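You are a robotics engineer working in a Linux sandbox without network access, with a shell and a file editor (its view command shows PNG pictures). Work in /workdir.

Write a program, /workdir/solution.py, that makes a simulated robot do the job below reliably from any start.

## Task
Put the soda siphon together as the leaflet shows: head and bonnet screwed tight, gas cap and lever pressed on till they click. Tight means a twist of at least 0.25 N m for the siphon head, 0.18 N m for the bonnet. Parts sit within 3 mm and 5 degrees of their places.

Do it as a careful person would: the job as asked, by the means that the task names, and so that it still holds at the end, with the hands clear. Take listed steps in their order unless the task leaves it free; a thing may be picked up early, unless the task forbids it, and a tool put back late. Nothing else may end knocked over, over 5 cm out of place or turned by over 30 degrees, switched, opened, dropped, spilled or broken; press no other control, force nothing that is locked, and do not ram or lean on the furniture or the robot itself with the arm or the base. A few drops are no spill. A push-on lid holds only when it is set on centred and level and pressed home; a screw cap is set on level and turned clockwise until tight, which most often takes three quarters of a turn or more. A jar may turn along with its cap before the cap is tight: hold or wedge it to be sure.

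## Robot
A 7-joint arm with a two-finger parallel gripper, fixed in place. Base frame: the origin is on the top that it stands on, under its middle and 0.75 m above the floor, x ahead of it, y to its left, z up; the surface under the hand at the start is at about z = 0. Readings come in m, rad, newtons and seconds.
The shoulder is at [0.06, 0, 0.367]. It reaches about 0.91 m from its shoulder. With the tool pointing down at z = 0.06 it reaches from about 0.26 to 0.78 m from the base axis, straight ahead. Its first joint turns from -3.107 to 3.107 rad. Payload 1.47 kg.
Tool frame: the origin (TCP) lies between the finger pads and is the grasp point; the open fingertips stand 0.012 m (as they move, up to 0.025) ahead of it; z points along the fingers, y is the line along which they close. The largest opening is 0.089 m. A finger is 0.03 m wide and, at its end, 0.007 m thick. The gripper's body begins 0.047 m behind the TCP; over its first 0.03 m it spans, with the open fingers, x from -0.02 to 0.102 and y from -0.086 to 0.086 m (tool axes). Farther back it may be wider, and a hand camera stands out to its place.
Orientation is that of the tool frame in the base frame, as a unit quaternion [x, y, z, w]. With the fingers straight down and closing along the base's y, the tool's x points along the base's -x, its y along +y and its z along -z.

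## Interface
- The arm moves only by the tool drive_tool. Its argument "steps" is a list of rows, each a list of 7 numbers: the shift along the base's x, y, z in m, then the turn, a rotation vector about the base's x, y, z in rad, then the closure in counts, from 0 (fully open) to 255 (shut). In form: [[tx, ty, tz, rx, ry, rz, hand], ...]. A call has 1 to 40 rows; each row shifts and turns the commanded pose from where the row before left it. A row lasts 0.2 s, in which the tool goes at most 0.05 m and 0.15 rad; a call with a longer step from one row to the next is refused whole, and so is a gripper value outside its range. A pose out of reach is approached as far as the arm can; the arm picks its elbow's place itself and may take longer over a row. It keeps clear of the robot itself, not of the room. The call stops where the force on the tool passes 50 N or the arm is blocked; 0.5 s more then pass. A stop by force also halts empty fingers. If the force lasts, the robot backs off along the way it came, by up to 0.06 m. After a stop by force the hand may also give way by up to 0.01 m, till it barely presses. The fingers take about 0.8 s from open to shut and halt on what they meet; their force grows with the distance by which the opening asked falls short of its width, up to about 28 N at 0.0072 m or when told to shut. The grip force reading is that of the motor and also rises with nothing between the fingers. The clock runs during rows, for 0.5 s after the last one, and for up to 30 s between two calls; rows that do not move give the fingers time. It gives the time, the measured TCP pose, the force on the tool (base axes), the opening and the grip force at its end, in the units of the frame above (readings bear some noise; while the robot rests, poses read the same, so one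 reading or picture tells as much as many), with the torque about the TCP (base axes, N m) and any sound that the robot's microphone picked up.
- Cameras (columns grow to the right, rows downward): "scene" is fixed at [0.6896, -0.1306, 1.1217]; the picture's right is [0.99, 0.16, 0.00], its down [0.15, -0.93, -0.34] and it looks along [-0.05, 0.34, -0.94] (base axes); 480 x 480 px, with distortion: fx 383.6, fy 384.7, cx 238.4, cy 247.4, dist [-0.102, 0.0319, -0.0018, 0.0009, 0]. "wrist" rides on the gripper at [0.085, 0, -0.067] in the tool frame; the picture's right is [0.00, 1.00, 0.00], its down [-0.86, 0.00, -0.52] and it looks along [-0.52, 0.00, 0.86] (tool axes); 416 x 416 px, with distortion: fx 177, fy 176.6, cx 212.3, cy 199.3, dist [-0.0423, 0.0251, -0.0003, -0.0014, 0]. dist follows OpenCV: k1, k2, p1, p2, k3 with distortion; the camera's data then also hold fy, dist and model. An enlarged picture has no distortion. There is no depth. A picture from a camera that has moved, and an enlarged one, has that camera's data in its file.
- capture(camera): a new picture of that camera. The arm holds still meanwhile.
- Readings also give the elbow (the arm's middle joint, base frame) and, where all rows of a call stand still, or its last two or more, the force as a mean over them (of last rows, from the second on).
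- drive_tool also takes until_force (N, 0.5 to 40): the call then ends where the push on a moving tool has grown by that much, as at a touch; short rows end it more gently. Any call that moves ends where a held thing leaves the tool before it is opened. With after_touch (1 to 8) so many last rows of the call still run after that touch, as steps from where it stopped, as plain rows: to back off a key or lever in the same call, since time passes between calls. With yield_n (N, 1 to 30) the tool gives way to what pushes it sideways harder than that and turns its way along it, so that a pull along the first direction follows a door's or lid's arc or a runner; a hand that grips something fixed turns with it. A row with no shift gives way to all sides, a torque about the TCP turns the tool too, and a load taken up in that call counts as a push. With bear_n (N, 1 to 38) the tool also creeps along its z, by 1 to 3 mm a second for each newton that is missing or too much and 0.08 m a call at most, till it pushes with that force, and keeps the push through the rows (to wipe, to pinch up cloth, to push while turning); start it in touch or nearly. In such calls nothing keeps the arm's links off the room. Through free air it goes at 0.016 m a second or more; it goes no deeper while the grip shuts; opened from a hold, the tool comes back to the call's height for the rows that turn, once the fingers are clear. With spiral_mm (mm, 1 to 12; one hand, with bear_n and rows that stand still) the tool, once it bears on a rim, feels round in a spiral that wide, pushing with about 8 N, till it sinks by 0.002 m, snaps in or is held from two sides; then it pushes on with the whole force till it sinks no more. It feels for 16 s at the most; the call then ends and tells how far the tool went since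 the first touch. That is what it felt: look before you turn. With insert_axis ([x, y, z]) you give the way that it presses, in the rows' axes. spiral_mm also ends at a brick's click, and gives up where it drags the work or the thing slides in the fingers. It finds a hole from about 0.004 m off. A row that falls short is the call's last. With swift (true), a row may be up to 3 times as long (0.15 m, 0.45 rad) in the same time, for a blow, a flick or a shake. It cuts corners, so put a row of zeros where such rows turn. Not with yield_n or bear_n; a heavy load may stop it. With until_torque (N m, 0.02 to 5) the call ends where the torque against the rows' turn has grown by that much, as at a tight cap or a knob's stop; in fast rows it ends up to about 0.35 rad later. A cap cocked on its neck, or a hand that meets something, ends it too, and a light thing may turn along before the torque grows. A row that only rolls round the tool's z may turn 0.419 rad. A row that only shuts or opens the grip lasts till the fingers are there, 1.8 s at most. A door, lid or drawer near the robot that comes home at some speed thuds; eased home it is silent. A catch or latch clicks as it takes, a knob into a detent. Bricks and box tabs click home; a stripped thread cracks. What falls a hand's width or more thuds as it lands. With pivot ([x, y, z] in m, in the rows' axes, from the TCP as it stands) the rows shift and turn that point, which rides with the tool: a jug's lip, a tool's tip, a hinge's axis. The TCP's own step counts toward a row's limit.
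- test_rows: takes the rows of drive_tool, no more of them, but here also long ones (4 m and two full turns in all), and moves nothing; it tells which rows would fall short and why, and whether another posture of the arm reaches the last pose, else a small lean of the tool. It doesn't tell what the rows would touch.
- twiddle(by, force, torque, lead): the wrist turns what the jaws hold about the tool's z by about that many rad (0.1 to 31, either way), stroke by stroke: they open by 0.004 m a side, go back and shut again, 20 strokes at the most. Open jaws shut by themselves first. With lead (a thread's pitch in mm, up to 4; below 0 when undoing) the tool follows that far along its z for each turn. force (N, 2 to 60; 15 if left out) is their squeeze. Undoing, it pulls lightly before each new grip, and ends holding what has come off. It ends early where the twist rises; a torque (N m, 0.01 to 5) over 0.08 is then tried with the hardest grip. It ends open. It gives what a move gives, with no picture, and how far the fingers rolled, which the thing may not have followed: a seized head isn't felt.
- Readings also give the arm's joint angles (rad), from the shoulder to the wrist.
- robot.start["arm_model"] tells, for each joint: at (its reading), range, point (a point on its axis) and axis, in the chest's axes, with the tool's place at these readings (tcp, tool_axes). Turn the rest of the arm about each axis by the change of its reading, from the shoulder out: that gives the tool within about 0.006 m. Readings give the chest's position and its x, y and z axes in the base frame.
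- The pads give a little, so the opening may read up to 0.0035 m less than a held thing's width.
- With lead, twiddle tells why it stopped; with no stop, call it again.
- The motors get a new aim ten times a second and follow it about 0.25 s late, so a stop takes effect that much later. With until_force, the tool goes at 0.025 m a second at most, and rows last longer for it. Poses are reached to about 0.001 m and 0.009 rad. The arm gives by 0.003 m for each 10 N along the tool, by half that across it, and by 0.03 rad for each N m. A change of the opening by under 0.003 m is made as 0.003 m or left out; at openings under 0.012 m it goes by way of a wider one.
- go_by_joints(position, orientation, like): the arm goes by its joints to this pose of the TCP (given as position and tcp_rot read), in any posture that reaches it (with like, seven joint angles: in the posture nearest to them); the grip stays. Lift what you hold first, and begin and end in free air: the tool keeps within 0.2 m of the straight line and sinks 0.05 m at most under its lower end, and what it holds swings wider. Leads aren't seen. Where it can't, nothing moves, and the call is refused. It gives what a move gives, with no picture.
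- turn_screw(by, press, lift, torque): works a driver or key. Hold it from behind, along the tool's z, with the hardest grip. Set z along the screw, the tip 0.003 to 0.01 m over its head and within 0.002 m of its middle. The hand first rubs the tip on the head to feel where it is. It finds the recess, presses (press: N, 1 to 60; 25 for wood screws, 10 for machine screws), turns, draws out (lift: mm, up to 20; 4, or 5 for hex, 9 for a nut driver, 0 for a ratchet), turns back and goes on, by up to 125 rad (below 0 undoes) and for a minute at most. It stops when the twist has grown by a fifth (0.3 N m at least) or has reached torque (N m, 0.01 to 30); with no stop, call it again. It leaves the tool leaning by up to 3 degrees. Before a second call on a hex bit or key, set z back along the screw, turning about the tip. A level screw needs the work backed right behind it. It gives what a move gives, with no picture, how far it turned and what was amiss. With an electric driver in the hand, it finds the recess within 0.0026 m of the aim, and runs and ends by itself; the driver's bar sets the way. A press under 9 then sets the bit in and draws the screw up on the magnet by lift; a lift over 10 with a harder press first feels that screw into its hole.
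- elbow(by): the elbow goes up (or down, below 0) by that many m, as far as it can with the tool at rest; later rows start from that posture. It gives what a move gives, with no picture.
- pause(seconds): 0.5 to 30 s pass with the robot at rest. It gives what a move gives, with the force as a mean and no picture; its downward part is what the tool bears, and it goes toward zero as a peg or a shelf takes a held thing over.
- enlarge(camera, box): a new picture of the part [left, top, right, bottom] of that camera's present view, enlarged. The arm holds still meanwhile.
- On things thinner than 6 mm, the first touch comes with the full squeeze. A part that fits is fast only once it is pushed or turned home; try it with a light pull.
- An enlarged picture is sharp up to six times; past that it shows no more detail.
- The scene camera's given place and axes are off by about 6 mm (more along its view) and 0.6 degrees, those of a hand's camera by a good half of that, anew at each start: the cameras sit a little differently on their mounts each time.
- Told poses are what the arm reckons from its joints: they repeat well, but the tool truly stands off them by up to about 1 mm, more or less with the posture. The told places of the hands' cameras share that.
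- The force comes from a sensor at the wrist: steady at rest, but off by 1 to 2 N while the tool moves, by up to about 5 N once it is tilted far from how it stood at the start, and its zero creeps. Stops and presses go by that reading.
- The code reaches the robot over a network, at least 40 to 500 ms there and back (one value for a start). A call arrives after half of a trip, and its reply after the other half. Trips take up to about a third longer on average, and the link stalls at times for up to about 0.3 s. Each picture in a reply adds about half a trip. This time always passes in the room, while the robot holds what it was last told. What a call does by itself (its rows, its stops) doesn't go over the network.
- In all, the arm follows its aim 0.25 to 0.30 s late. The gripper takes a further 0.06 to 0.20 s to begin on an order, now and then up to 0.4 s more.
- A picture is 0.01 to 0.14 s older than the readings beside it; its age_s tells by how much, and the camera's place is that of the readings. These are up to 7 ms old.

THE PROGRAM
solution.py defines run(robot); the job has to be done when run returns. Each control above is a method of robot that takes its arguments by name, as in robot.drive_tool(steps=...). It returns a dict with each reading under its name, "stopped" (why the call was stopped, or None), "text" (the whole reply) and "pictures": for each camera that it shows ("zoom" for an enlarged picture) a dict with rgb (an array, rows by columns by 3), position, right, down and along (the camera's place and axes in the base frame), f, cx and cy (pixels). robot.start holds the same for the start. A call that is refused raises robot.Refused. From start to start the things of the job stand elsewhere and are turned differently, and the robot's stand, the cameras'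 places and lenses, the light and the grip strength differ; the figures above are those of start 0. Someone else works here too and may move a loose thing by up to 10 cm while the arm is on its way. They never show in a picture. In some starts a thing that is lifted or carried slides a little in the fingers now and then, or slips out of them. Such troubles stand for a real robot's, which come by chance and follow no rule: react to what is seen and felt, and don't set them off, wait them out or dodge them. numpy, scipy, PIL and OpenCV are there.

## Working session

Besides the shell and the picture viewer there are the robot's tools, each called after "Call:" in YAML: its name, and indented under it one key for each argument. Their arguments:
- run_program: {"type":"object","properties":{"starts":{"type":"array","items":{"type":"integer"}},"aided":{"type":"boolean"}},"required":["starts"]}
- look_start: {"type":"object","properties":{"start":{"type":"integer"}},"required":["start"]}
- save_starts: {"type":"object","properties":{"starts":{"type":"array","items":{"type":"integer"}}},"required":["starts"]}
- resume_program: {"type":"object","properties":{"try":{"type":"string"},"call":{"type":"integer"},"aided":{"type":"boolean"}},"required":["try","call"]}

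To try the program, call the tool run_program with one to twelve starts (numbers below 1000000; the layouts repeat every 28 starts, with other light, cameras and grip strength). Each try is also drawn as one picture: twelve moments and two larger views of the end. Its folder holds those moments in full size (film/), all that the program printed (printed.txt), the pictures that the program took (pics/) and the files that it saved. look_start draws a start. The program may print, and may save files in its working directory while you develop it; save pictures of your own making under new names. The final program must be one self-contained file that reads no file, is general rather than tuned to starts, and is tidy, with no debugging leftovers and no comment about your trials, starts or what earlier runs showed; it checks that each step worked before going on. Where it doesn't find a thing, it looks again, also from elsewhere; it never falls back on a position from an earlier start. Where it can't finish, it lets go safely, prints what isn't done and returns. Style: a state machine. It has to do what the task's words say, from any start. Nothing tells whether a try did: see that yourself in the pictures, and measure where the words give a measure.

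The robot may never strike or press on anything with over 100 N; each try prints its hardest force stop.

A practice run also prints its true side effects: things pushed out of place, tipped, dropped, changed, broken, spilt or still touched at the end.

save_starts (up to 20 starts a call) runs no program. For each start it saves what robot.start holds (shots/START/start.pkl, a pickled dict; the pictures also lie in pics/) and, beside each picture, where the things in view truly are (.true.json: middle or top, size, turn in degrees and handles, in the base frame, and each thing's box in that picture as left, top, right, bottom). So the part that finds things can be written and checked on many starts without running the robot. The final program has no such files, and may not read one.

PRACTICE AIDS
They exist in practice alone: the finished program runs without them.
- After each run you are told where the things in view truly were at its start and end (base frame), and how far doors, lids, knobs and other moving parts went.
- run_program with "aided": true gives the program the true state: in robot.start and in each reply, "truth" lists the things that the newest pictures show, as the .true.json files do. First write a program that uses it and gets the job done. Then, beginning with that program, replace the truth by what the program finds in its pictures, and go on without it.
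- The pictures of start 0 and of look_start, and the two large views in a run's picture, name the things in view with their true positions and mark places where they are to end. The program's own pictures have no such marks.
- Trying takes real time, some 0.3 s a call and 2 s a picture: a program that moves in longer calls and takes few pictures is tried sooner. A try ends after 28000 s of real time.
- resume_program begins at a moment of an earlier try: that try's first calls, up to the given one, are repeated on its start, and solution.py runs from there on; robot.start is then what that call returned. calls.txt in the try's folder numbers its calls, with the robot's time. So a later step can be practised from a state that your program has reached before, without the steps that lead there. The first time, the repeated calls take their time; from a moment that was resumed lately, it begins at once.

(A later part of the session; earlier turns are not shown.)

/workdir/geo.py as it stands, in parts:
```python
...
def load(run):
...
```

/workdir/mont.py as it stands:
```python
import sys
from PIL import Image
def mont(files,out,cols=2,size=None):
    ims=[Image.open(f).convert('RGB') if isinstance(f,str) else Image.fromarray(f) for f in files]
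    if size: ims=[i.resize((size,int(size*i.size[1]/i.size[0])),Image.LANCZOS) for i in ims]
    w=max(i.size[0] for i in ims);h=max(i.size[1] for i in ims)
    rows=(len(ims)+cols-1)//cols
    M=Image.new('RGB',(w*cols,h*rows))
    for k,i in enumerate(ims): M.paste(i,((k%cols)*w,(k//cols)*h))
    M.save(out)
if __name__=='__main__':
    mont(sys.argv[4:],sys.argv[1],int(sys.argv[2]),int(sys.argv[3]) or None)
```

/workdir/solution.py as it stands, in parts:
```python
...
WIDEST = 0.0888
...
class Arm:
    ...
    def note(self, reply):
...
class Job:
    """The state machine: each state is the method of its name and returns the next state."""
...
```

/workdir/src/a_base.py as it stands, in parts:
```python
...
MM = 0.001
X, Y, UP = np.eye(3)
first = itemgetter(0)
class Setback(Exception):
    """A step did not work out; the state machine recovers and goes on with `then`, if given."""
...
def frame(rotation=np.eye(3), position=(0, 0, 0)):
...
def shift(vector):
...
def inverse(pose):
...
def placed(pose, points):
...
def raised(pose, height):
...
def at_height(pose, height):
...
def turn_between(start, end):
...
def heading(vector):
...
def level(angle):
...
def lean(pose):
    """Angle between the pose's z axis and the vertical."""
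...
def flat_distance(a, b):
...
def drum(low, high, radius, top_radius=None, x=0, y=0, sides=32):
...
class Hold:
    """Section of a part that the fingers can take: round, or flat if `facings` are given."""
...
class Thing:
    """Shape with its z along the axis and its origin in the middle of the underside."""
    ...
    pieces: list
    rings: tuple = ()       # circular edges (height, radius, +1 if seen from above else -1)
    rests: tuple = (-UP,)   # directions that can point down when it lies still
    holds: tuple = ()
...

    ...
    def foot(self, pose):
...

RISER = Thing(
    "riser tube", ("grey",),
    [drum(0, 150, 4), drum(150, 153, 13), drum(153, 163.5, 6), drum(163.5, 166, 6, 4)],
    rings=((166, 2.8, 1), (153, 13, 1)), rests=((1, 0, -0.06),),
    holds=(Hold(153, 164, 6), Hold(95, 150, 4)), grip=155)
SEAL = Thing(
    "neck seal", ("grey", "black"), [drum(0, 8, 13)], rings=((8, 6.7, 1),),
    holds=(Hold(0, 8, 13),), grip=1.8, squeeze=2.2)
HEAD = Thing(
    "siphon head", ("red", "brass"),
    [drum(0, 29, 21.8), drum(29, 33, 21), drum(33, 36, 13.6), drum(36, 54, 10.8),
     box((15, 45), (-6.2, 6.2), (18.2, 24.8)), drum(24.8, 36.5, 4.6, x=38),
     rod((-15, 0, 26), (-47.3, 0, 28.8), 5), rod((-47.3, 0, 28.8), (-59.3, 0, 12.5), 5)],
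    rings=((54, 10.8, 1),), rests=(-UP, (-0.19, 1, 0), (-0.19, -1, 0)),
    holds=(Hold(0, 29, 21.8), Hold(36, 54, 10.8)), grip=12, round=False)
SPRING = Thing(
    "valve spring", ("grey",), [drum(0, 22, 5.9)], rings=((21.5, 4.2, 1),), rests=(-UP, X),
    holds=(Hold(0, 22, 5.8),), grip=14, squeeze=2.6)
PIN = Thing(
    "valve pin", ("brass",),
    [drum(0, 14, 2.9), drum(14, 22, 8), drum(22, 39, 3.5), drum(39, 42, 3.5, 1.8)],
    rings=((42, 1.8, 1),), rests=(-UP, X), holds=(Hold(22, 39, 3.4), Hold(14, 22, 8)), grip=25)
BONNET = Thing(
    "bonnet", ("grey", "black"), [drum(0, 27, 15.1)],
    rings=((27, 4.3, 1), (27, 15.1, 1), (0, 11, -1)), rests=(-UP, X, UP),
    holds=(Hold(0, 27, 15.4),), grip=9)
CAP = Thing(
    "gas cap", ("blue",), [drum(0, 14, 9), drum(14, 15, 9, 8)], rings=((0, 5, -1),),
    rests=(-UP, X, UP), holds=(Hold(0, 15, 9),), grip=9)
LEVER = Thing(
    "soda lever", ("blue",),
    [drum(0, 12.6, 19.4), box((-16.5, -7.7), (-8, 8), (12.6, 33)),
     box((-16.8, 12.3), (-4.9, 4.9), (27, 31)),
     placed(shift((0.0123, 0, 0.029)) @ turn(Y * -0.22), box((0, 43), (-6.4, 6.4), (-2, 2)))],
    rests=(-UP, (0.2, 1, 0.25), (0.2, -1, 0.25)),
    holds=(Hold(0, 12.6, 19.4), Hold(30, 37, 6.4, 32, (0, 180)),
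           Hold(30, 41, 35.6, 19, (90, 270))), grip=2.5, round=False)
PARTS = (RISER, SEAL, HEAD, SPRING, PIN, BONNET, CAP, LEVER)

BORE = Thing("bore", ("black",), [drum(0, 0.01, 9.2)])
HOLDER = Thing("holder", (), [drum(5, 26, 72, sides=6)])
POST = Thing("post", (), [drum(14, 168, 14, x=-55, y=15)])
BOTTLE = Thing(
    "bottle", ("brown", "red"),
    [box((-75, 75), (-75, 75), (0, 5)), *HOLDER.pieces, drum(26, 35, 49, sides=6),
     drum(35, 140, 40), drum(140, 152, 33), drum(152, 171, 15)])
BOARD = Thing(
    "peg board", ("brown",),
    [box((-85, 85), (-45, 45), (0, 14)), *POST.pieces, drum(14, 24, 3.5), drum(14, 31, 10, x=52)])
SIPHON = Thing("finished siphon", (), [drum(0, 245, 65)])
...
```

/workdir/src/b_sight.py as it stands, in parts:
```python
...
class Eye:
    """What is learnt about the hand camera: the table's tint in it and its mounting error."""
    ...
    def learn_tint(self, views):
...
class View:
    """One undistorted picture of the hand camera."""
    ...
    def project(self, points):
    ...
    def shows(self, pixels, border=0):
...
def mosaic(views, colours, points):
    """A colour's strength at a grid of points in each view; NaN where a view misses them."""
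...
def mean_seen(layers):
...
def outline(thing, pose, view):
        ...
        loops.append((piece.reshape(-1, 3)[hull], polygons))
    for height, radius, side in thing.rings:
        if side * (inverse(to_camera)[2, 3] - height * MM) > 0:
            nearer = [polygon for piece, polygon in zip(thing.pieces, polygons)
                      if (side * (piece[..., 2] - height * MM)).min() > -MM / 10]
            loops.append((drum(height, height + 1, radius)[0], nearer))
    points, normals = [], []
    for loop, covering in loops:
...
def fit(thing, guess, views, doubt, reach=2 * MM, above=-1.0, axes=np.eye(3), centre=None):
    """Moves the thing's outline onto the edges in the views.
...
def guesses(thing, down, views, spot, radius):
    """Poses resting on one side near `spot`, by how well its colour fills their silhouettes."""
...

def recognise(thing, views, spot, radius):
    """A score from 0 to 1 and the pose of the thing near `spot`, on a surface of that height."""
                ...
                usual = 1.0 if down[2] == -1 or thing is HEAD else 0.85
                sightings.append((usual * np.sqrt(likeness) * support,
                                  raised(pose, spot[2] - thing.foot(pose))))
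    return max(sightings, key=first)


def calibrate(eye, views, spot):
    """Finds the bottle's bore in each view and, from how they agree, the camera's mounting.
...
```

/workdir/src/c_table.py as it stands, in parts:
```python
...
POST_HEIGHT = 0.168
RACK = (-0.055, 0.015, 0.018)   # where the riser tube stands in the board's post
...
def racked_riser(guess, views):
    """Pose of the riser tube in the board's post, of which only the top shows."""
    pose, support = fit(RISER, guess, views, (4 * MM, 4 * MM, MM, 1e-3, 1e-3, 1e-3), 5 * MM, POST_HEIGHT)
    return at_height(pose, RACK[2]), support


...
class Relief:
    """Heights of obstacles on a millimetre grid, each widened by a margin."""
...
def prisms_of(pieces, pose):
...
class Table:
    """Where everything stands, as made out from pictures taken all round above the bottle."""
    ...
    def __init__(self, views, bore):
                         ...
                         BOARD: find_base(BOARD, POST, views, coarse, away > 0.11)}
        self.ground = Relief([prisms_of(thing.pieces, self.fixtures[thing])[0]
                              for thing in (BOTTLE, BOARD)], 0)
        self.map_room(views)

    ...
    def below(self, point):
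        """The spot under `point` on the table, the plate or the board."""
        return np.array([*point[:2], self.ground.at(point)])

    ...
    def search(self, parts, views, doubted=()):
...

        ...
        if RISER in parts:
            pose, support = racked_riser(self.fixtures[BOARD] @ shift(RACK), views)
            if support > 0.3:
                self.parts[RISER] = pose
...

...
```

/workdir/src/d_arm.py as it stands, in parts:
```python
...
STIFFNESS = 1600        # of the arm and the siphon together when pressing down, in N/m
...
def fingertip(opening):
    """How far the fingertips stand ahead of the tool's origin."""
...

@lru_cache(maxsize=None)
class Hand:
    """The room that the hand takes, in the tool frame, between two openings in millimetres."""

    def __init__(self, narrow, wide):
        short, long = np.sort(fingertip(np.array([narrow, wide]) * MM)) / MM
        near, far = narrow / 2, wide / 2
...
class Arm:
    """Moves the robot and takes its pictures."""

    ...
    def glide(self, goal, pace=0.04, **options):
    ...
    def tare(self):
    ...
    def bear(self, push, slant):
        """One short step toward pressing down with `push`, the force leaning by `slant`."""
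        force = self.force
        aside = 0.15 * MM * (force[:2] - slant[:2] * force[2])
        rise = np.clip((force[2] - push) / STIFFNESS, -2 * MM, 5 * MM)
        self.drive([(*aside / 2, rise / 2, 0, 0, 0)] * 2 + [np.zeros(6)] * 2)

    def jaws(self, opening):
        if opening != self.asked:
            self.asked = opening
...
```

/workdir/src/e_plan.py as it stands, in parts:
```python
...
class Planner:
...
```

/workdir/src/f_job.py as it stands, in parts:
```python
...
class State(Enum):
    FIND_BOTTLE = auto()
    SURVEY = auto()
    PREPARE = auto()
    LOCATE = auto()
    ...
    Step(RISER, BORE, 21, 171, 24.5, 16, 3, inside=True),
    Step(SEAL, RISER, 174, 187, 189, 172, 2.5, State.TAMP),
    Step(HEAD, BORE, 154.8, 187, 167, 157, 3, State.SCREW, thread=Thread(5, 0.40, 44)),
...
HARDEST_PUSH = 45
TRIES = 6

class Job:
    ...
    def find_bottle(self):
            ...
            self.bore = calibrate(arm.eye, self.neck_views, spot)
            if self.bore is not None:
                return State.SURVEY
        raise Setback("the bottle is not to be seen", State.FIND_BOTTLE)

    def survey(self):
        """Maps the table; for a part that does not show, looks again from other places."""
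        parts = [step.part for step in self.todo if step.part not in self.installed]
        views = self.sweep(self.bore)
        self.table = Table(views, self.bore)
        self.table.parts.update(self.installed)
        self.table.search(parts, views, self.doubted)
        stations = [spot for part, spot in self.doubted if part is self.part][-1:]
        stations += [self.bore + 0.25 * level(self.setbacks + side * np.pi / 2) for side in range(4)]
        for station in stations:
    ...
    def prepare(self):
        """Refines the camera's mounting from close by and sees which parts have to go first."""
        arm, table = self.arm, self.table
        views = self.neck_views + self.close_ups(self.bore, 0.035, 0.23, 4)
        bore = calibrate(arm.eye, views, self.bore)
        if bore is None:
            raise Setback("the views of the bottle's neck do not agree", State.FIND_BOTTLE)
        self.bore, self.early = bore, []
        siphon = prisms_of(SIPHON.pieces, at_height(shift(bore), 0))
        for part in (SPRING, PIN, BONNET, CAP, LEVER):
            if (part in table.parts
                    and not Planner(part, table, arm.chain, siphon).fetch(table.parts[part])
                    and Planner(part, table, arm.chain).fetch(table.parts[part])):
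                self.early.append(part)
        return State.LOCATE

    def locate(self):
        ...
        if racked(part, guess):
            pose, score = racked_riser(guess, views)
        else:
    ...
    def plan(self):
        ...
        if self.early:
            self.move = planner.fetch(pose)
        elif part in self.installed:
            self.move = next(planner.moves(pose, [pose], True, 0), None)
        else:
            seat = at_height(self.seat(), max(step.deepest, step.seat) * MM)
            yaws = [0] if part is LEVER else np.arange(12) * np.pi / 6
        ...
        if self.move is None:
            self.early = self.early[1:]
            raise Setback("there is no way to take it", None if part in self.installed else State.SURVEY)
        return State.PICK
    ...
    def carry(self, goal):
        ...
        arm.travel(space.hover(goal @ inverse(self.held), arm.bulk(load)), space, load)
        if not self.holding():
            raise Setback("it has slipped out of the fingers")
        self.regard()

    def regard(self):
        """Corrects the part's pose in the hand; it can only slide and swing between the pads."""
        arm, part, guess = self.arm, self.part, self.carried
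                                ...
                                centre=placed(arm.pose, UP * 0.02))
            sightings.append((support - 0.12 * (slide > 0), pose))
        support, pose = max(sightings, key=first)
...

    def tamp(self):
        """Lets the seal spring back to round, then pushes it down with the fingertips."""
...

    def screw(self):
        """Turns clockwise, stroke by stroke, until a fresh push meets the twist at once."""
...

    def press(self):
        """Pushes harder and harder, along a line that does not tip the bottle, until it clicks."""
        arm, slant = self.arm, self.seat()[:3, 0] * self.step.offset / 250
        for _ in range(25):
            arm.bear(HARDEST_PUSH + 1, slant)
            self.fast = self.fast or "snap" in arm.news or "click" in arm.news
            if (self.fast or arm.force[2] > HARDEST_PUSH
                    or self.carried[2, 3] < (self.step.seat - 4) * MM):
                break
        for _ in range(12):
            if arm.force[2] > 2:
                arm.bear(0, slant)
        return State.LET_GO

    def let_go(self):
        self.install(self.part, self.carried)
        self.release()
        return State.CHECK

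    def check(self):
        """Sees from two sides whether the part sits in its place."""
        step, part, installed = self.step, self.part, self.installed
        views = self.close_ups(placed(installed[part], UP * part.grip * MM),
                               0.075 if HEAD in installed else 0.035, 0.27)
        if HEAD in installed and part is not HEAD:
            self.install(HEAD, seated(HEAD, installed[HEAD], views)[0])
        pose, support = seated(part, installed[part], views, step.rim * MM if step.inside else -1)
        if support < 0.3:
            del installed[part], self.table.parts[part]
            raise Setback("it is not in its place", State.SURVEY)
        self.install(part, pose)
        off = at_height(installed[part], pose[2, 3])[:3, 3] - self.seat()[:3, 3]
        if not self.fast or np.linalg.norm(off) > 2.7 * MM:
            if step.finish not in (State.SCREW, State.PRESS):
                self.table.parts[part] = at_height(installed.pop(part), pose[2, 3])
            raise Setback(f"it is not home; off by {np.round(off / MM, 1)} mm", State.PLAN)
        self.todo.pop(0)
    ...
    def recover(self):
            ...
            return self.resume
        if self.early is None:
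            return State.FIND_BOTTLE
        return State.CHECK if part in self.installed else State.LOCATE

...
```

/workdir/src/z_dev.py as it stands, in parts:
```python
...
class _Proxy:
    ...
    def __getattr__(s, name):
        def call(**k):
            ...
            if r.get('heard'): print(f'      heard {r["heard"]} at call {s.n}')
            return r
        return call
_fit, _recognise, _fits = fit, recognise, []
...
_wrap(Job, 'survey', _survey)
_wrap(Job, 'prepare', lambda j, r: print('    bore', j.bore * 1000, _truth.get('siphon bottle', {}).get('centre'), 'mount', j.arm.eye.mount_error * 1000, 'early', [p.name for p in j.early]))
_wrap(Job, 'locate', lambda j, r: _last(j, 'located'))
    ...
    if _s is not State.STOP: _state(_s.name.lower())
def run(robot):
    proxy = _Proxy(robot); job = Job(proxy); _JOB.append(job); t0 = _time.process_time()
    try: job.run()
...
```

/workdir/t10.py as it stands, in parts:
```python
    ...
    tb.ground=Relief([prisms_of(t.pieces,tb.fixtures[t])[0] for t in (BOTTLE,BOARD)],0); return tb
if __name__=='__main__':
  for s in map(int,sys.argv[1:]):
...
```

View /workdir/v/a.png

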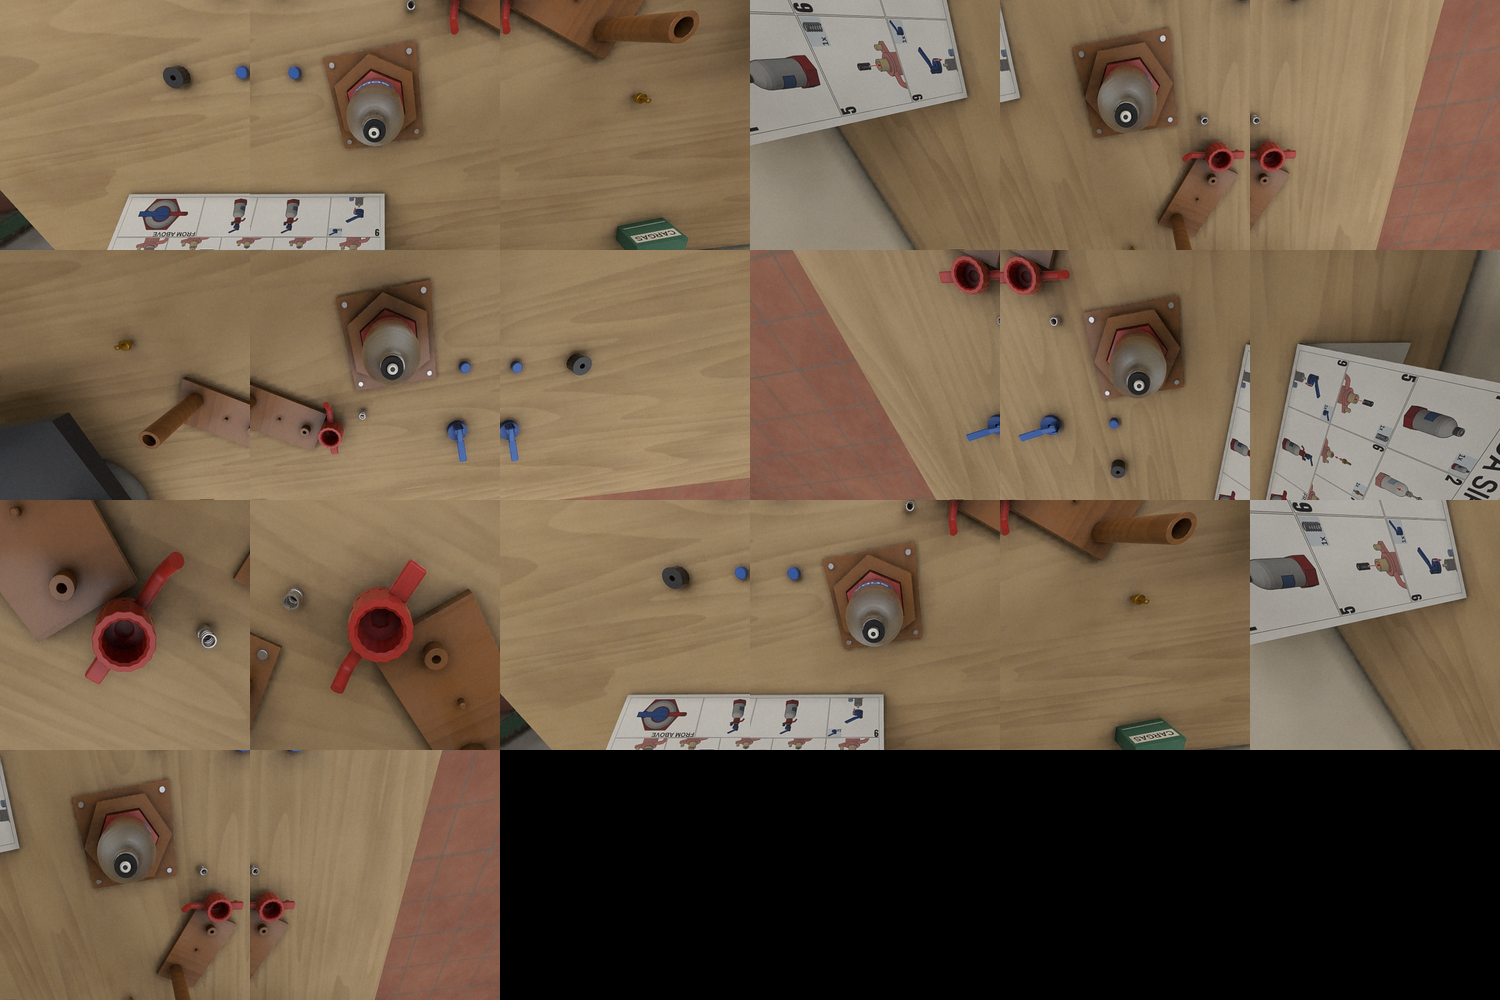

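```bash
cd /workdir && cat runs/025_start6/pics/021_zoom.json; grep -h "bore" runs/022_start3/dev.txt; cat > rv.py <<'EOF'
from off import *
import json,re,os
from PIL import Image
class Run:
    def __init__(s,name):
        s.name=name; s.start,s.L=pickle.load(open(f'runs/{name}/log.pkl','rb'))
        fs=sorted(glob.glob(f'runs/{name}/pics/*zoom.png'),key=lambda f:int(f.split('/')[-1].split('_')[0]))
        s.en=[i+1 for i,l in enumerate(s.L) if l[0]=='enlarge']; s.files=dict(zip(s.en,fs))
        s.eye=Eye(); s.eye.learn_tint([s.view(c) for c in s.en[:2]])
        s.txt=open(f'runs/{name}/dev.txt').read()
        m=re.findall(r'mount \[(.*?)\]',s.txt); s.eye.mount_error=np.array(m[-1].split(),float)/1000
        s.states=[(int(a),b,c) for a,b,c in re.findall(r'^\[(\d+) t=\d+\] (\w+) (.*)$',s.txt,re.M)]
    def view(s,c):
        p=dict(s.L[c-1][2]['pictures']['zoom'],rgb=np.array(Image.open(s.files[c]).convert('RGB'))); return View(p,s.eye)
    def views(s,a,b): return [s.view(c) for c in s.en if a<=c<=b]
    def truth(s,name,upto):
        for n,a,r in s.L[:upto][::-1]:
            if not isinstance(r,tuple) and n=='enlarge':
                for t in r.get('truth') or []:
                    if t['name']==name: return t
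    def spans(s,state):
        for (a,st,p),(b,_,_) in zip(s.states,s.states[1:]+[(len(s.L),0,0)]):
            if st==state: yield a+1,b,next(t for t in PARTS if t.name==p)
EOF
cat > t15.py <<'EOF'
from rv import *
r=Run('022_start3'); ims=[]
for a,b,p in r.spans('locate'):
    if p in (CAP,BONNET):
        v=r.views(a,b); print(a,b,p.name,r.truth(p.name,b)); ims+=[x.rgb.astype(np.uint8) for x in v]
mont(ims[:12],'v/a.png',6,250)
EOF
python3 t15.py
```

```text
{"position": [0.5026, 0.2538, 0.4891], "right": [0.1628, 0.9866, -0.0003], "down": [0.8439, -0.1391, 0.5181], "along": [0.5111, -0.0846, -0.8553], "f": 452.2, "cx": 546.9, "cy": 336.1, "age_s": 0.05}    bore [450.4 295.3 170. ] [0.45, 0.295, 0.088] mount [-1.2  2.4  0.   0.7  0.9  1.1] early []
307 310 bonnet {'name': 'bonnet', 'centre': [0.589, 0.176, 0.014], 'size': [0.031, 0.031, 0.027], 'yaw': 131.0, 'tilt': 0, 'foot_top_z': [0.0, 0.027]}
385 389 gas cap {'name': 'gas cap', 'centre': [0.57, 0.231, 0.008], 'size': [0.018, 0.018, 0.015], 'yaw': 82.0, 'tilt': 0, 'foot_top_z': [0.0, 0.015]}
424 427 gas cap {'name': 'gas cap', 'centre': [0.536, 0.212, 0.008], 'size': [0.018, 0.018, 0.015], 'yaw': 128.0, 'tilt': 180, 'foot_top_z': [0.0, 0.015]}
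559 562 gas cap {'name': 'gas cap', 'centre': [0.537, 0.213, 0.008], 'size': [0.018, 0.018, 0.015], 'yaw': 129.0, 'tilt': 180, 'foot_top_z': [0.0, 0.015]}
700 703 gas cap {'name': 'gas cap', 'centre': [0.538, 0.214, 0.008], 'size': [0.018, 0.018, 0.015], 'yaw': 131.0, 'tilt': 180, 'foot_top_z': [0.0, 0.015]}
828 831 gas cap {'name': 'gas cap', 'centre': [0.539, 0.214, 0.008], 'size': [0.018, 0.018, 0.015], 'yaw': 133.0, 'tilt': 180, 'foot_top_z': [0.0, 0.015]}
949 952 gas cap {'name': 'gas cap', 'centre': [0.539, 0.215, 0.008], 'size': [0.018, 0.018, 0.015], 'yaw': 147.0, 'tilt': 180, 'foot_top_z': [0.0, 0.015]}
1073 1076 gas cap {'name': 'gas cap', 'centre': [0.54, 0.215, 0.008], 'size': [0.018, 0.018, 0.015], 'yaw': 145.0, 'tilt': 180, 'foot_top_z': [0.0, 0.015]}
1204 1207 gas cap {'name': 'gas cap', 'centre': [0.54, 0.216, 0.008], 'size': [0.018, 0.018, 0.015], 'yaw': 145.0, 'tilt': 180, 'foot_top_z': [0.0, 0.015]}
```

View /workdir/v/a.png

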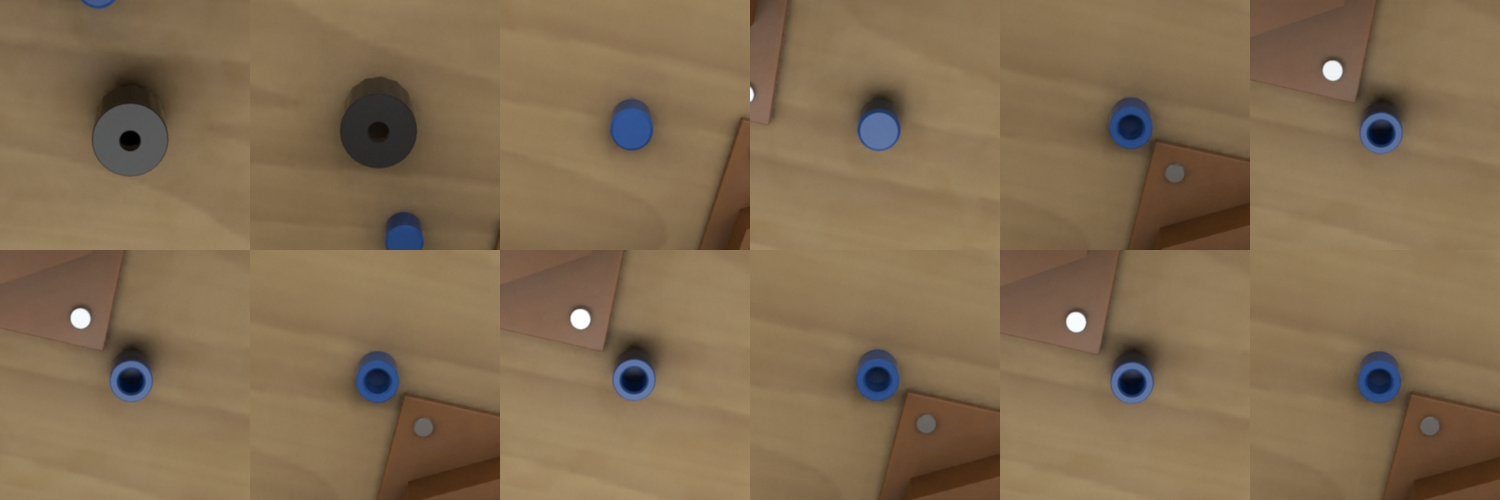

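```bash
cd /workdir && cp -r src src_v5 && python3 - <<'EOF'
import re
def sub(f, a, b, n=1):
    s=open(f).read(); assert s.count(a)>=1, (f,a); open(f,'w').write(s.replace(a,b) if n==0 else s.replace(a,b,n))
A='src/a_base.py'; B='src/b_sight.py'; C='src/c_table.py'; D='src/d_arm.py'; F='src/f_job.py'
# --- shapes
sub(A,'''    rings: tuple = ()       # circular edges (height, radius, +1 if seen from above else -1)
''','''    rings: tuple = ()       # circular edges that show from above: height and radius
    mouth: float = 0.0      # radius of the opening in its underside
''')
sub(A,'rings=((166, 2.8, 1), (153, 13, 1))','rings=((166, 2.8), (153, 13))')
sub(A,'rings=((8, 6.7, 1),)','rings=((8, 6.7),)')
sub(A,'rings=((54, 10.8, 1),), rests=(-UP, (-0.19, 1, 0), (-0.19, -1, 0)),','rings=((54, 10.8),), mouth=16, rests=(-UP, (-0.19, 1, 0), (-0.19, -1, 0), UP),')
sub(A,'rings=((21.5, 4.2, 1),)','rings=((21.5, 4.2),)')
sub(A,'rings=((42, 1.8, 1),)','rings=((42, 1.8),)')
sub(A,'rings=((27, 4.3, 1), (27, 15.1, 1), (0, 11, -1)), rests','rings=((27, 4.3), (27, 15.1)), mouth=11, rests')
sub(A,'rings=((0, 5, -1),),\n    rests','mouth=6,\n    rests')
sub(A,'''    rests=(-UP, (0.2, 1, 0.25), (0.2, -1, 0.25)),
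    holds=(Hold(0, 12.6, 19.4), Hold(30, 37, 6.4, 32, (0, 180)),
           Hold(30, 41, 35.6, 19, (90, 270))), grip=2.5, round=False)''','''    mouth=16,
    rests=(-UP, (-0.03, 0.88, 0.47), (-0.03, -0.88, 0.47), (-0.1, 0, 0.99), (-0.99, 0, 0.14)),
    holds=(Hold(16, 26, 8, -12, (0, 180)), Hold(0, 12.6, 19.4), Hold(30, 37, 6.4, 32, (0, 180)),
           Hold(30, 41, 35.6, 19, (90, 270))), grip=14.5, round=False)''')
# --- sight
sub(B,'''    for height, radius, side in thing.rings:
        if side * (inverse(to_camera)[2, 3] - height * MM) > 0:
            nearer = [polygon for piece, polygon in zip(thing.pieces, polygons)
                      if (side * (piece[..., 2] - height * MM)).min() > -MM / 10]
            loops.append((drum(height, height + 1, radius)[0], nearer))
''','''    for height, radius in thing.rings:
        if inverse(to_camera)[2, 3] > height * MM:
            nearer = [polygon for piece, polygon in zip(thing.pieces, polygons)
                      if piece[..., 2].min() > (height - 0.1) * MM]
            loops.append((drum(height, height + 1, radius)[0], nearer))
''')
sub(B,'''def recognise(thing, views, spot, radius):''','''def mouth_shown(thing, pose, views):
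    """Over 1 if the views that face the underside show the opening in it, under 1 if not."""
    cameras = [placed(inverse(pose), view.pose[:3, 3]) for view in views]
    facing = [view for view, camera in zip(views, cameras)
              if camera[2] < -0.25 * np.linalg.norm(camera)]
    if not thing.mouth or not facing:
        return 1.0
    return 0.5 + fit(disc(thing.mouth), pose, facing, (0.3 * MM,) * 3 + (1e-4,) * 3, MM)[1]


def recognise(thing, views, spot, radius):''')
sub(B,'''                sightings.append((usual * np.sqrt(likeness) * support,
                                  raised(pose, spot[2] - thing.foot(pose))))''','''                score = usual * mouth_shown(thing, pose, views) * np.sqrt(likeness) * support
                sightings.append((score, raised(pose, spot[2] - thing.foot(pose))))''')
sub(A,'''BORE = Thing("bore", ("black",), [drum(0, 0.01, 9.2)])
''','''BORE = disc(9.2)
''')
sub(A,'''RISER = Thing(''','''@lru_cache(maxsize=None)
def disc(radius):
    return Thing("opening", ("black",), [drum(0, 0.01, radius)])


RISER = Thing(''')
# --- table
sub(C,'''    """Pose of the riser tube in the board's post, of which only the top shows."""
    pose, support = fit(RISER, guess, views, (4 * MM, 4 * MM, MM, 1e-3, 1e-3, 1e-3), 5 * MM, POST_HEIGHT)
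    return at_height(pose, RACK[2]), support
''','''    """A score and the pose of the riser tube in the board's post, where only its top shows."""
    pose, support = fit(RISER, guess, views, (4 * MM, 4 * MM, MM, 1e-3, 1e-3, 1e-3), 5 * MM,
                        POST_HEIGHT)
    flange = placed(pose, drum(153, 153.1, 9.5))
    likeness = mean_seen(mosaic(views, RISER.colours, flange)).mean()
    return np.sqrt(likeness) * support, at_height(pose, RACK[2])
''')
sub(C,'''            pose, support = racked_riser(self.fixtures[BOARD] @ shift(RACK), views)
            if support > 0.3:''','''            score, pose = racked_riser(self.fixtures[BOARD] @ shift(RACK), views)
            if score > 0.25:''')
sub(F,'pose, score = racked_riser(guess, views)','score, pose = racked_riser(guess, views)')
sub(C,'''        self.ground = Relief([prisms_of(thing.pieces, self.fixtures[thing])[0]
                              for thing in (BOTTLE, BOARD)], 0)
''','''        self.ground = Relief(prisms_of(BOTTLE.pieces[:2], self.fixtures[BOTTLE])
                             + prisms_of(BOARD.pieces[:1], self.fixtures[BOARD]), 0)
''')
sub(C,'''"""The spot under `point` on the table, the plate or the board."""''','''"""The spot under `point` on the table, the plate, the holder or the board."""''')
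# --- arm
sub(D,'''        """One short step toward pressing down with `push`, the force leaning by `slant`."""
        force = self.force
        aside = 0.15 * MM * (force[:2] - slant[:2] * force[2])
        rise = np.clip((force[2] - push) / STIFFNESS, -2 * MM, 5 * MM)
''','''        """One short step toward pressing down with `push`, the force leaning by `slant`.

        The arm spreads outward as it presses, which the step makes up for.
        """
        force, outward = self.force, level(heading(self.pose[:3, 3] - self.chain.shoulder))
        rise = np.clip((force[2] - push) / STIFFNESS, -2 * MM, 5 * MM)
        aside = (0.15 * MM * (force - slant * force[2]) + 0.075 * rise * outward)[:2]
''')
# --- job
sub(F,'''    FIND_BOTTLE = auto()
    SURVEY''','''    FIND_BOTTLE = auto()
    MEASURE_BOTTLE = auto()
    SURVEY''')
sub(F,'Step(SEAL, RISER, 174, 187, 189, 172, 2.5, State.TAMP)','Step(SEAL, RISER, 174, 187, 178.5, 172, 1.5, State.TAMP)')
sub(F,'TRIES = 6','TRIES = 10')
sub(F,'''            if self.bore is not None:
                return State.SURVEY
        raise Setback("the bottle is not to be seen", State.FIND_BOTTLE)
''','''            if self.bore is not None:
                return State.MEASURE_BOTTLE
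        raise Setback("the bottle is not to be seen", State.FIND_BOTTLE)

    def measure_bottle(self):
        """Refines the neck's place and the camera's mounting from close by."""
        self.table = Table(self.sweep(self.bore), self.bore)
        views = self.neck_views + self.close_ups(self.bore, 0.035, 0.23, 4)
        self.bore = calibrate(self.arm.eye, views, self.bore)
        if self.bore is None:
            raise Setback("the views of the bottle's neck do not agree", State.FIND_BOTTLE)
        return State.SURVEY
''')
sub(F,'''        """Refines the camera's mounting from close by and sees which parts have to go first."""
        arm, table = self.arm, self.table
        views = self.neck_views + self.close_ups(self.bore, 0.035, 0.23, 4)
        bore = calibrate(arm.eye, views, self.bore)
        if bore is None:
            raise Setback("the views of the bottle's neck do not agree", State.FIND_BOTTLE)
        self.bore, self.early = bore, []
        siphon = prisms_of(SIPHON.pieces, at_height(shift(bore), 0))
        for part in (SPRING, PIN, BONNET, CAP, LEVER):
            if (part in table.parts
                    and not Planner(part, table, arm.chain, siphon).fetch(table.parts[part])
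                    and Planner(part, table, arm.chain).fetch(table.parts[part])):
                self.early.append(part)
        return State.LOCATE
''','''        """Sees which parts the finished siphon would put out of reach."""
        table, chain = self.table, self.arm.chain
        siphon = prisms_of(SIPHON.pieces, at_height(shift(self.bore), 0))
        self.early = [part for part in (SPRING, PIN, BONNET, CAP, LEVER) if part in table.parts
                      and not Planner(part, table, chain, siphon).fetch(table.parts[part])
                      and Planner(part, table, chain).fetch(table.parts[part])]
        return State.LOCATE
''')
sub(F,'''            self.move = planner.fetch(pose)
        elif''','''            self.move = planner.fetch(pose)
            if self.move is None:
                self.early.pop(0)
                return State.LOCATE
        elif''')
sub(F,'''            self.early = self.early[1:]
            raise Setback("there is no way''','''            raise Setback("there is no way''')
sub(F,'support - 0.12 * (slide > 0)','support - 0.3 * (slide > 0)')
s=open(F).read()
a=s.index('    def tamp(self):'); b=s.index('    def screw(self):')
s=s[:a]+'''    def touch_top(self, opening):
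        """Lets go of the part and sets the fingertips on it; tells how high it stands proud."""
        arm = self.arm
        top = self.step.seat * MM + self.part.corners[:, 2].max() + fingertip(opening)
        over = at_height(frame(arm.pose[:3, :3], self.seat()[:3, 3]), top + 0.015)
        self.held = None
        arm.jaws(self.move.width + GAP)
        arm.go(at_height(arm.pose, over[2, 3]), 0.01)
        arm.jaws(opening)
        arm.settle(over)
        arm.tare()
        arm.glide(at_height(arm.pose, top - 6 * MM), 0.002, until_force=5)
        return arm.pose[2, 3] - top

    def tamp(self):
        """Lets the seal spring back to round, then pushes it down."""
        self.fast = abs(self.touch_top(0.017)) < 3 * MM
        return State.LET_GO

'''+s[b:]
a=s.index('    def press(self):'); b=s.index('    def check(self):')
s=s[:a]+'''    def press(self):
        """Pushes harder and harder, along a line that does not tip the bottle, until it clicks.

        The cap is pushed on its top. The lever is held by its post, which keeps it from
        turning, while the fingertips bear on its cup.
        """
        arm, slant = self.arm, self.seat()[:3, 0] * self.step.offset / 250
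        if self.part is CAP:
            self.touch_top(0.003)
        elif abs(askew := turn_between(self.seat(), self.carried)[2]) > 0.03:
            arm.roll(askew, 0.03, until_torque=0.15)
        lowest = arm.pose[2, 3] - 6 * MM
        for _ in range(25):
            self.fast = self.fast or "snap" in arm.news or "click" in arm.news
            if self.fast or arm.force[2] > HARDEST_PUSH or arm.pose[2, 3] < lowest:
                break
            arm.bear(HARDEST_PUSH + 1, slant)
        for _ in range(12):
            if arm.force[2] > 2:
                arm.bear(0, slant)
        return State.LET_GO

    def let_go(self):
        if self.held is None:
            self.arm.withdraw(self.space())
        else:
            self.install(self.part, self.carried)
            self.release()
        return State.CHECK

'''+s[b:]
open(F,'w').write(s)
sub(F,'''        if not self.fast or np.linalg.norm(off) > 2.7 * MM:
            if step.finish not in (State.SCREW, State.PRESS):
                self.table.parts[part] = at_height(installed.pop(part), pose[2, 3])
''','''        askew = part is LEVER and abs(turn_between(self.seat(), pose)[2]) > np.radians(4)
        if not self.fast or askew or np.linalg.norm(off) > 2.7 * MM:
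            if step.finish not in (State.SCREW, State.PRESS):
                self.table.parts[part] = at_height(installed.pop(part), pose[2, 3])
                self.early = [part]
''')
sub(F,'''            if not self.holding():
                self.resume = State.SURVEY
''','''            if not self.holding():
                self.resume = State.SURVEY
                if self.move.final and flat_distance(self.carried[:3, 3], self.seat()[:3, 3]) < 0.01:
                    self.install(part, self.carried)
                    self.fast, self.resume = self.step.finish is State.LET_GO, State.CHECK
''')
sub(F,'''        if self.early is None:
            return State.FIND_BOTTLE
''','''        if self.early is None:
            return State.FIND_BOTTLE
''')
sub('src/z_dev.py',"_wrap(Job, 'prepare', lambda j, r: print('    bore', j.bore * 1000, _truth.get('siphon bottle', {}).get('centre'), 'mount', j.arm.eye.mount_error * 1000, 'early', [p.name for p in j.early]))",
"_wrap(Job, 'measure_bottle', lambda j, r: print('    bore', j.bore * 1000, _truth.get('siphon bottle', {}).get('centre'), 'mount', j.arm.eye.mount_error * 1000))\n_wrap(Job, 'prepare', lambda j, r: print('    early', [p.name for p in j.early]))")
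EOF
cat > t16.py <<'EOF'
from rv import *
import off
def detail(thing,views,spot,radius):
    views=[v for v in views if v.shows(v.project(spot),12)]; out=[]
    for down in thing.rests:
        for likeness,guess in guesses(thing,down,views,spot,radius):
            if likeness>.15:
                tilt=0.01 if abs(down[2])==1 else .06
                pose,sup=fit(thing,guess,views,(5*MM,5*MM,MM,tilt,tilt,.2),reach=np.clip(thing.size/8,2*MM,6*MM))
                out.append(f'{np.round(down,1).tolist()} l{likeness:.2f} s{sup:.2f} m{mouth_shown(thing,pose,views):.2f}')
    return out
if __name__=='__main__':
  for name,parts in (('022_start3',(CAP,BONNET)),('025_start6',(HEAD,)),('025_start7',(HEAD,CAP,BONNET,LEVER))):
    r=Run(name); seen=set()
    for a,b,p in r.spans('locate'):
        if p in parts and (v:=r.views(a,b)):
            t=r.truth(p.name,b)
            if (p,t['tilt']) in seen: continue
            seen.add((p,t['tilt'])); spot=np.array([*t['centre'][:2],t['foot_top_z'][0]])
            s,pose=recognise(p,v,spot,.012)
            print(name,a,p.name,t['tilt'],'->',round(s,2),round(np.degrees(lean(pose)))); print('     ',' | '.join(detail(p,v,spot,.012)))
EOF
python3 t16.py
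```

```text
022_start3 307 bonnet 0 -> 0.85 0
      [-0.0, -0.0, -1.0] l0.81 s0.95 m1.00 | [1.0, 0.0, 0.0] l0.74 s0.24 m0.82 | [1.0, 0.0, 0.0] l0.74 s0.29 m0.86 | [0.0, 0.0, 1.0] l0.81 s0.87 m0.50
022_start3 385 gas cap 0 -> 0.83 0
      [-0.0, -0.0, -1.0] l0.73 s0.96 m1.00 | [1.0, 0.0, 0.0] l0.74 s0.38 m1.00 | [1.0, 0.0, 0.0] l0.74 s0.33 m1.00 | [0.0, 0.0, 1.0] l0.75 s0.91 m0.62
022_start3 424 gas cap 180 -> 0.87 180
      [-0.0, -0.0, -1.0] l0.73 s0.97 m1.00 | [1.0, 0.0, 0.0] l0.74 s0.34 m1.00 | [1.0, 0.0, 0.0] l0.74 s0.38 m1.00 | [0.0, 0.0, 1.0] l0.75 s0.93 m1.27
025_start6 109 siphon head 90 -> 0.55 89
      [-0.0, -0.0, -1.0] l0.57 s0.28 m1.00 | [-0.0, -0.0, -1.0] l0.52 s0.26 m1.00 | [-0.2, 1.0, 0.0] l0.71 s0.66 m1.00 | [-0.2, 1.0, 0.0] l0.51 s0.28 m1.00 | [-0.2, -1.0, 0.0] l0.56 s0.34 m1.00 | [-0.2, -1.0, 0.0] l0.53 s0.19 m1.00 | [0.0, 0.0, 1.0] l0.61 s0.31 m0.82 | [0.0, 0.0, 1.0] l0.55 s0.23 m0.76
025_start6 140 siphon head 180 -> 0.91 180
      [-0.0, -0.0, -1.0] l0.62 s0.31 m1.00 | [-0.0, -0.0, -1.0] l0.58 s0.29 m1.00 | [-0.2, 1.0, 0.0] l0.59 s0.21 m1.00 | [-0.2, 1.0, 0.0] l0.56 s0.20 m1.00 | [-0.2, -1.0, 0.0] l0.60 s0.17 m1.00 | [-0.2, -1.0, 0.0] l0.53 s0.19 m1.00 | [0.0, 0.0, 1.0] l0.73 s0.93 m1.14 | [0.0, 0.0, 1.0] l0.60 s0.55 m1.11
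025_start7 39 gas cap 0 -> 0.75 0
      [-0.0, -0.0, -1.0] l0.80 s0.84 m1.00 | [1.0, 0.0, 0.0] l0.79 s0.52 m0.97 | [1.0, 0.0, 0.0] l0.78 s0.53 m1.00 | [0.0, 0.0, 1.0] l0.80 s0.88 m0.65
025_start7 124 siphon head 90 -> 0.56 89
      [-0.0, -0.0, -1.0] l0.59 s0.31 m1.00 | [-0.0, -0.0, -1.0] l0.55 s0.26 m1.00 | [-0.2, 1.0, 0.0] l0.68 s0.68 m1.00 | [-0.2, 1.0, 0.0] l0.55 s0.20 m0.77 | [-0.2, -1.0, 0.0] l0.56 s0.31 m0.88 | [-0.2, -1.0, 0.0] l0.54 s0.33 m0.69 | [0.0, 0.0, 1.0] l0.61 s0.23 m0.82 | [0.0, 0.0, 1.0] l0.57 s0.18 m0.78
025_start7 154 siphon head 0 -> 0.72 0
      [-0.0, -0.0, -1.0] l0.76 s0.83 m1.00 | [-0.0, -0.0, -1.0] l0.64 s0.50 m1.00 | [-0.2, 1.0, 0.0] l0.54 s0.13 m1.00 | [-0.2, 1.0, 0.0] l0.50 s0.16 m1.00 | [-0.2, -1.0, 0.0] l0.58 s0.20 m1.00 | [-0.2, -1.0, 0.0] l0.53 s0.19 m1.00 | [0.0, 0.0, 1.0] l0.65 s0.35 m0.79 | [0.0, 0.0, 1.0] l0.57 s0.30 m0.88
025_start7 290 bonnet 0 -> 0.85 0
      [-0.0, -0.0, -1.0] l0.81 s0.94 m1.00 | [1.0, 0.0, 0.0] l0.76 s0.30 m0.80 | [1.0, 0.0, 0.0] l0.76 s0.29 m0.87 | [0.0, 0.0, 1.0] l0.81 s0.90 m0.51
025_start7 410 soda lever 0 -> 0.75 0
      [-0.0, -0.0, -1.0] l0.79 s0.85 m1.00 | [-0.0, -0.0, -1.0] l0.50 s0.42 m1.00 | [-0.0, 0.9, 0.5] l0.60 s0.27 m0.77 | [-0.0, 0.9, 0.5] l0.50 s0.15 m0.93 | [-0.0, -0.9, 0.5] l0.57 s0.35 m0.90 | [-0.0, -0.9, 0.5] l0.50 s0.20 m0.82 | [-0.1, 0.0, 1.0] l0.56 s0.33 m0.69 | [-0.1, 0.0, 1.0] l0.50 s0.14 m0.86 | [-1.0, 0.0, 0.1] l0.64 s0.25 m0.89 | [-1.0, 0.0, 0.1] l0.53 s0.25 m0.93
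```

```bash
cd /workdir && python3 - <<'EOF'
def sub(f, a, b):
    s=open(f).read(); assert s.count(a)>=1, (f,a); open(f,'w').write(s.replace(a,b,1))
sub('src/b_sight.py','return 0.5 + fit(disc(thing.mouth), pose, facing, (0.3 * MM,) * 3 + (1e-4,) * 3, MM)[1]','return 0.4 + 1.6 * fit(disc(thing.mouth), pose, facing, np.repeat([0.3 * MM, 1e-4], 3), MM)[1]')
Z='src/z_dev.py'
sub(Z,'''            return r
        return call''','''            if s.fuse and name != 'enlarge':
                s.fuse -= 1
                if not s.fuse: return s.drop()
            return r
        return call
    fuse = 0
    def drop(s):
        arm = _JOB[0].arm; s.fuse = 0
        print(f'    CHAOS drop at {np.array(_log[-1][2]["position"]) * 1000}')
        s.drive_tool(steps=[[0] * 6 + [255 * (1 - (_JOB[0].move.width + .004) / WIDEST)]] * 6)
        r = s.drive_tool(steps=[[0] * 6 + [min(255, 255 * (1 - arm.asked / WIDEST))]] * 4)
        return dict(r, stopped='the held thing left the tool')''')
sub(Z,'''def run(robot):
''','''_CHAOS, _dropped, _carry = 0, [], Job.carry
def _c(j, goal):
    p = j.arm.robot
    if _dropped.count(j.part) < 1 and _rng.random() < _CHAOS: _dropped.append(j.part); p.fuse = int(_rng.integers(1, 5))
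    _carry(j, goal)
    if p.fuse: j.arm.note(p.drop()); raise Setback('it has slipped out of the fingers')
Job.carry = _c
def run(robot):
    global _rng; _rng = np.random.default_rng(int(robot.start['pictures']['wrist']['rgb'].sum()))
''')
EOF
cat > build.sh <<'EOF'
#!/bin/bash
# ./build.sh [dev [chaos]]
cd /workdir; if [ "$1" = dev ]; then cat src/[a-z]_*.py > solution.py; echo "_CHAOS = ${2:-0}" >> solution.py; else cat src/[a-y]_*.py > solution.py; fi
python3 -m py_compile solution.py && wc -l solution.py
EOF
cat t10.sh t10.py; ./build.sh dev
```

```text
export OMP_NUM_THREADS=1; (python3 t10.py 0 1 2 3 4 5 6 7 8 9 > v/o1 2>&1 &  python3 t10.py 10 11 12 13 14 15 16 17 18 19 > v/o2 2>&1; wait); cat v/o1 v/o2
from off import *
TH={t.name:t for t in (*PARTS,BOTTLE,BOARD,STAND)}
def table(s):
    d=pickle.load(open(f'v/table{s}.pkl','rb')); tb=Table.__new__(Table); tb.__dict__.update(d)
    tb.parts={TH[k]:v for k,v in d['parts'].items()}; tb.fixtures={TH[k]:v for k,v in d['fixtures'].items()}
    tb.ground=Relief([prisms_of(t.pieces,tb.fixtures[t])[0] for t in (BOTTLE,BOARD)],0); return tb
if __name__=='__main__':
  for s in map(int,sys.argv[1:]):
    tb=table(s); ch=Chain(pickle.load(open(f'shots/{s}/start.pkl','rb'))); T=data(s)[-1]['truth']
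    for p in PARTS[1:]:
        tp=truepose(p,T[p.name]); tb.parts[p]=raised(tp,tb.ground.at(tp[:3,3])-p.foot(tp))
    o=f'{s}:'
    base=shift(tb.bore*[1,1,0])@turn(UP*s)
    siphon=prisms_of(SIPHON.pieces,base); t0=time.time()
    for p in (SPRING,PIN,BONNET,CAP,LEVER):
        if not Planner(p,tb,ch,siphon).fetch(tb.parts[p]):
            m=Planner(p,tb,ch).fetch(tb.parts[p]); o+=f' early {p.name} {bool(m)} {time.time()-t0:.0f}s'
            if m: tb.parts[p]=m.goal
    for st in STEPS:
        p=st.part; seat=base@shift((st.offset*MM,0,st.seat*MM)); pose=tb.parts[p]
        goals=[at_height(seat,max(st.seat,st.deepest)*MM)@turn(UP*a) for a in (np.arange(12)*np.pi/6 if p is not LEVER else [0])]
        t0=time.time(); pl=Planner(p,tb,ch); w=''
        for k in range(4):
            m=pl.plan(pose,goals,1.58*st.inside)
            if m is None: w+=' FAIL'; break
            tl=lambda P:round(np.degrees(np.pi-lean(P@m.grip)))
            if not(m.final and tl(pose)==0 and k==0): w+=f' {tl(pose)}>{tl(m.goal)}'+('' if m.final else 'L' if lean(m.goal)>.1 else 'S')
            if m.final: break
            pose=m.goal
        if w: o+=f' |{p.name[-4:]}{w} {time.time()-t0:.0f}s'
        tb.parts[p]=seat
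    print(o,flush=True)
1762 solution.py
```

```bash
cd /workdir && time bash t10.sh
```

```text
0: early soda lever True 13s |head 11>11L 60>30S 0>0 5s |nnet 30>30S 0>0 1s
1: |tube 15>15 1s |head 48>45S 0>0 1s
2: |head 30>60S 0>0 1s |nnet 30>30S 0>0 1s |ever 45>45S 0>0 0s
3: |head 11>11L 46>45S 0>0 4s |ever 30>30S 0>0 0s
4: |head 30>60S 0>0 1s
5: early soda lever True 8s |head 4>4L 45>45S 0>0 3s
6: |head 16>75S 0>0 1s |nnet 45>45S 0>0 1s
7: early gas cap True 9s |head 48>45S 0>0 1s | pin 15>15 2s
8: |head 45>45S 0>0 1s |nnet 15>15S 0>0 1s
9: |seal 45>45S 0>0 0s |head 62>30S 0>0 1s | pin 15>15 1s |nnet 30>30S 0>0 0s |ever 45>45S 0>0 1s
10: |head 16>75S 0>0 1s |nnet 15>15S 0>0 1s
11: |tube 15>15 2s |seal 45>45S 0>0 0s |head 46>45S 0>0 1s |ever 30>30S 0>0 1s
12: |tube 15>15 1s |head 46>45S 0>0 1s | cap 0>0S 0>0 1s
13: |head 48>45S 0>0 1s |ring 15>15 0s
14: early valve pin False 1s |tube 30>30 0s |head 24>75S 0>0 1s
15: |head 37>75S 0>0 0s |ring 15>15 1s | cap 15>15S 0>0 0s
16: |tube 30>30 1s |head 60>30S 0>0 1s
17: |tube 15>15 2s |head 4>4L 60>30S 0>0 6s | pin 15>15 1s |nnet 15>15S 0>0 2s |ever 15>15S 0>0 1s
18: early valve spring True 1s |seal 30>30S 0>0 0s |head 60>30S 0>0 1s | pin 30>30 2s
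19: early gas cap True 11s |head 18>18L 46>45S 0>0 4s |nnet 15>15S 0>0 1s |ever 15>15S 0>0 1s
real	2m42.343s
user	4m52.575s
sys	0m13.502s
```

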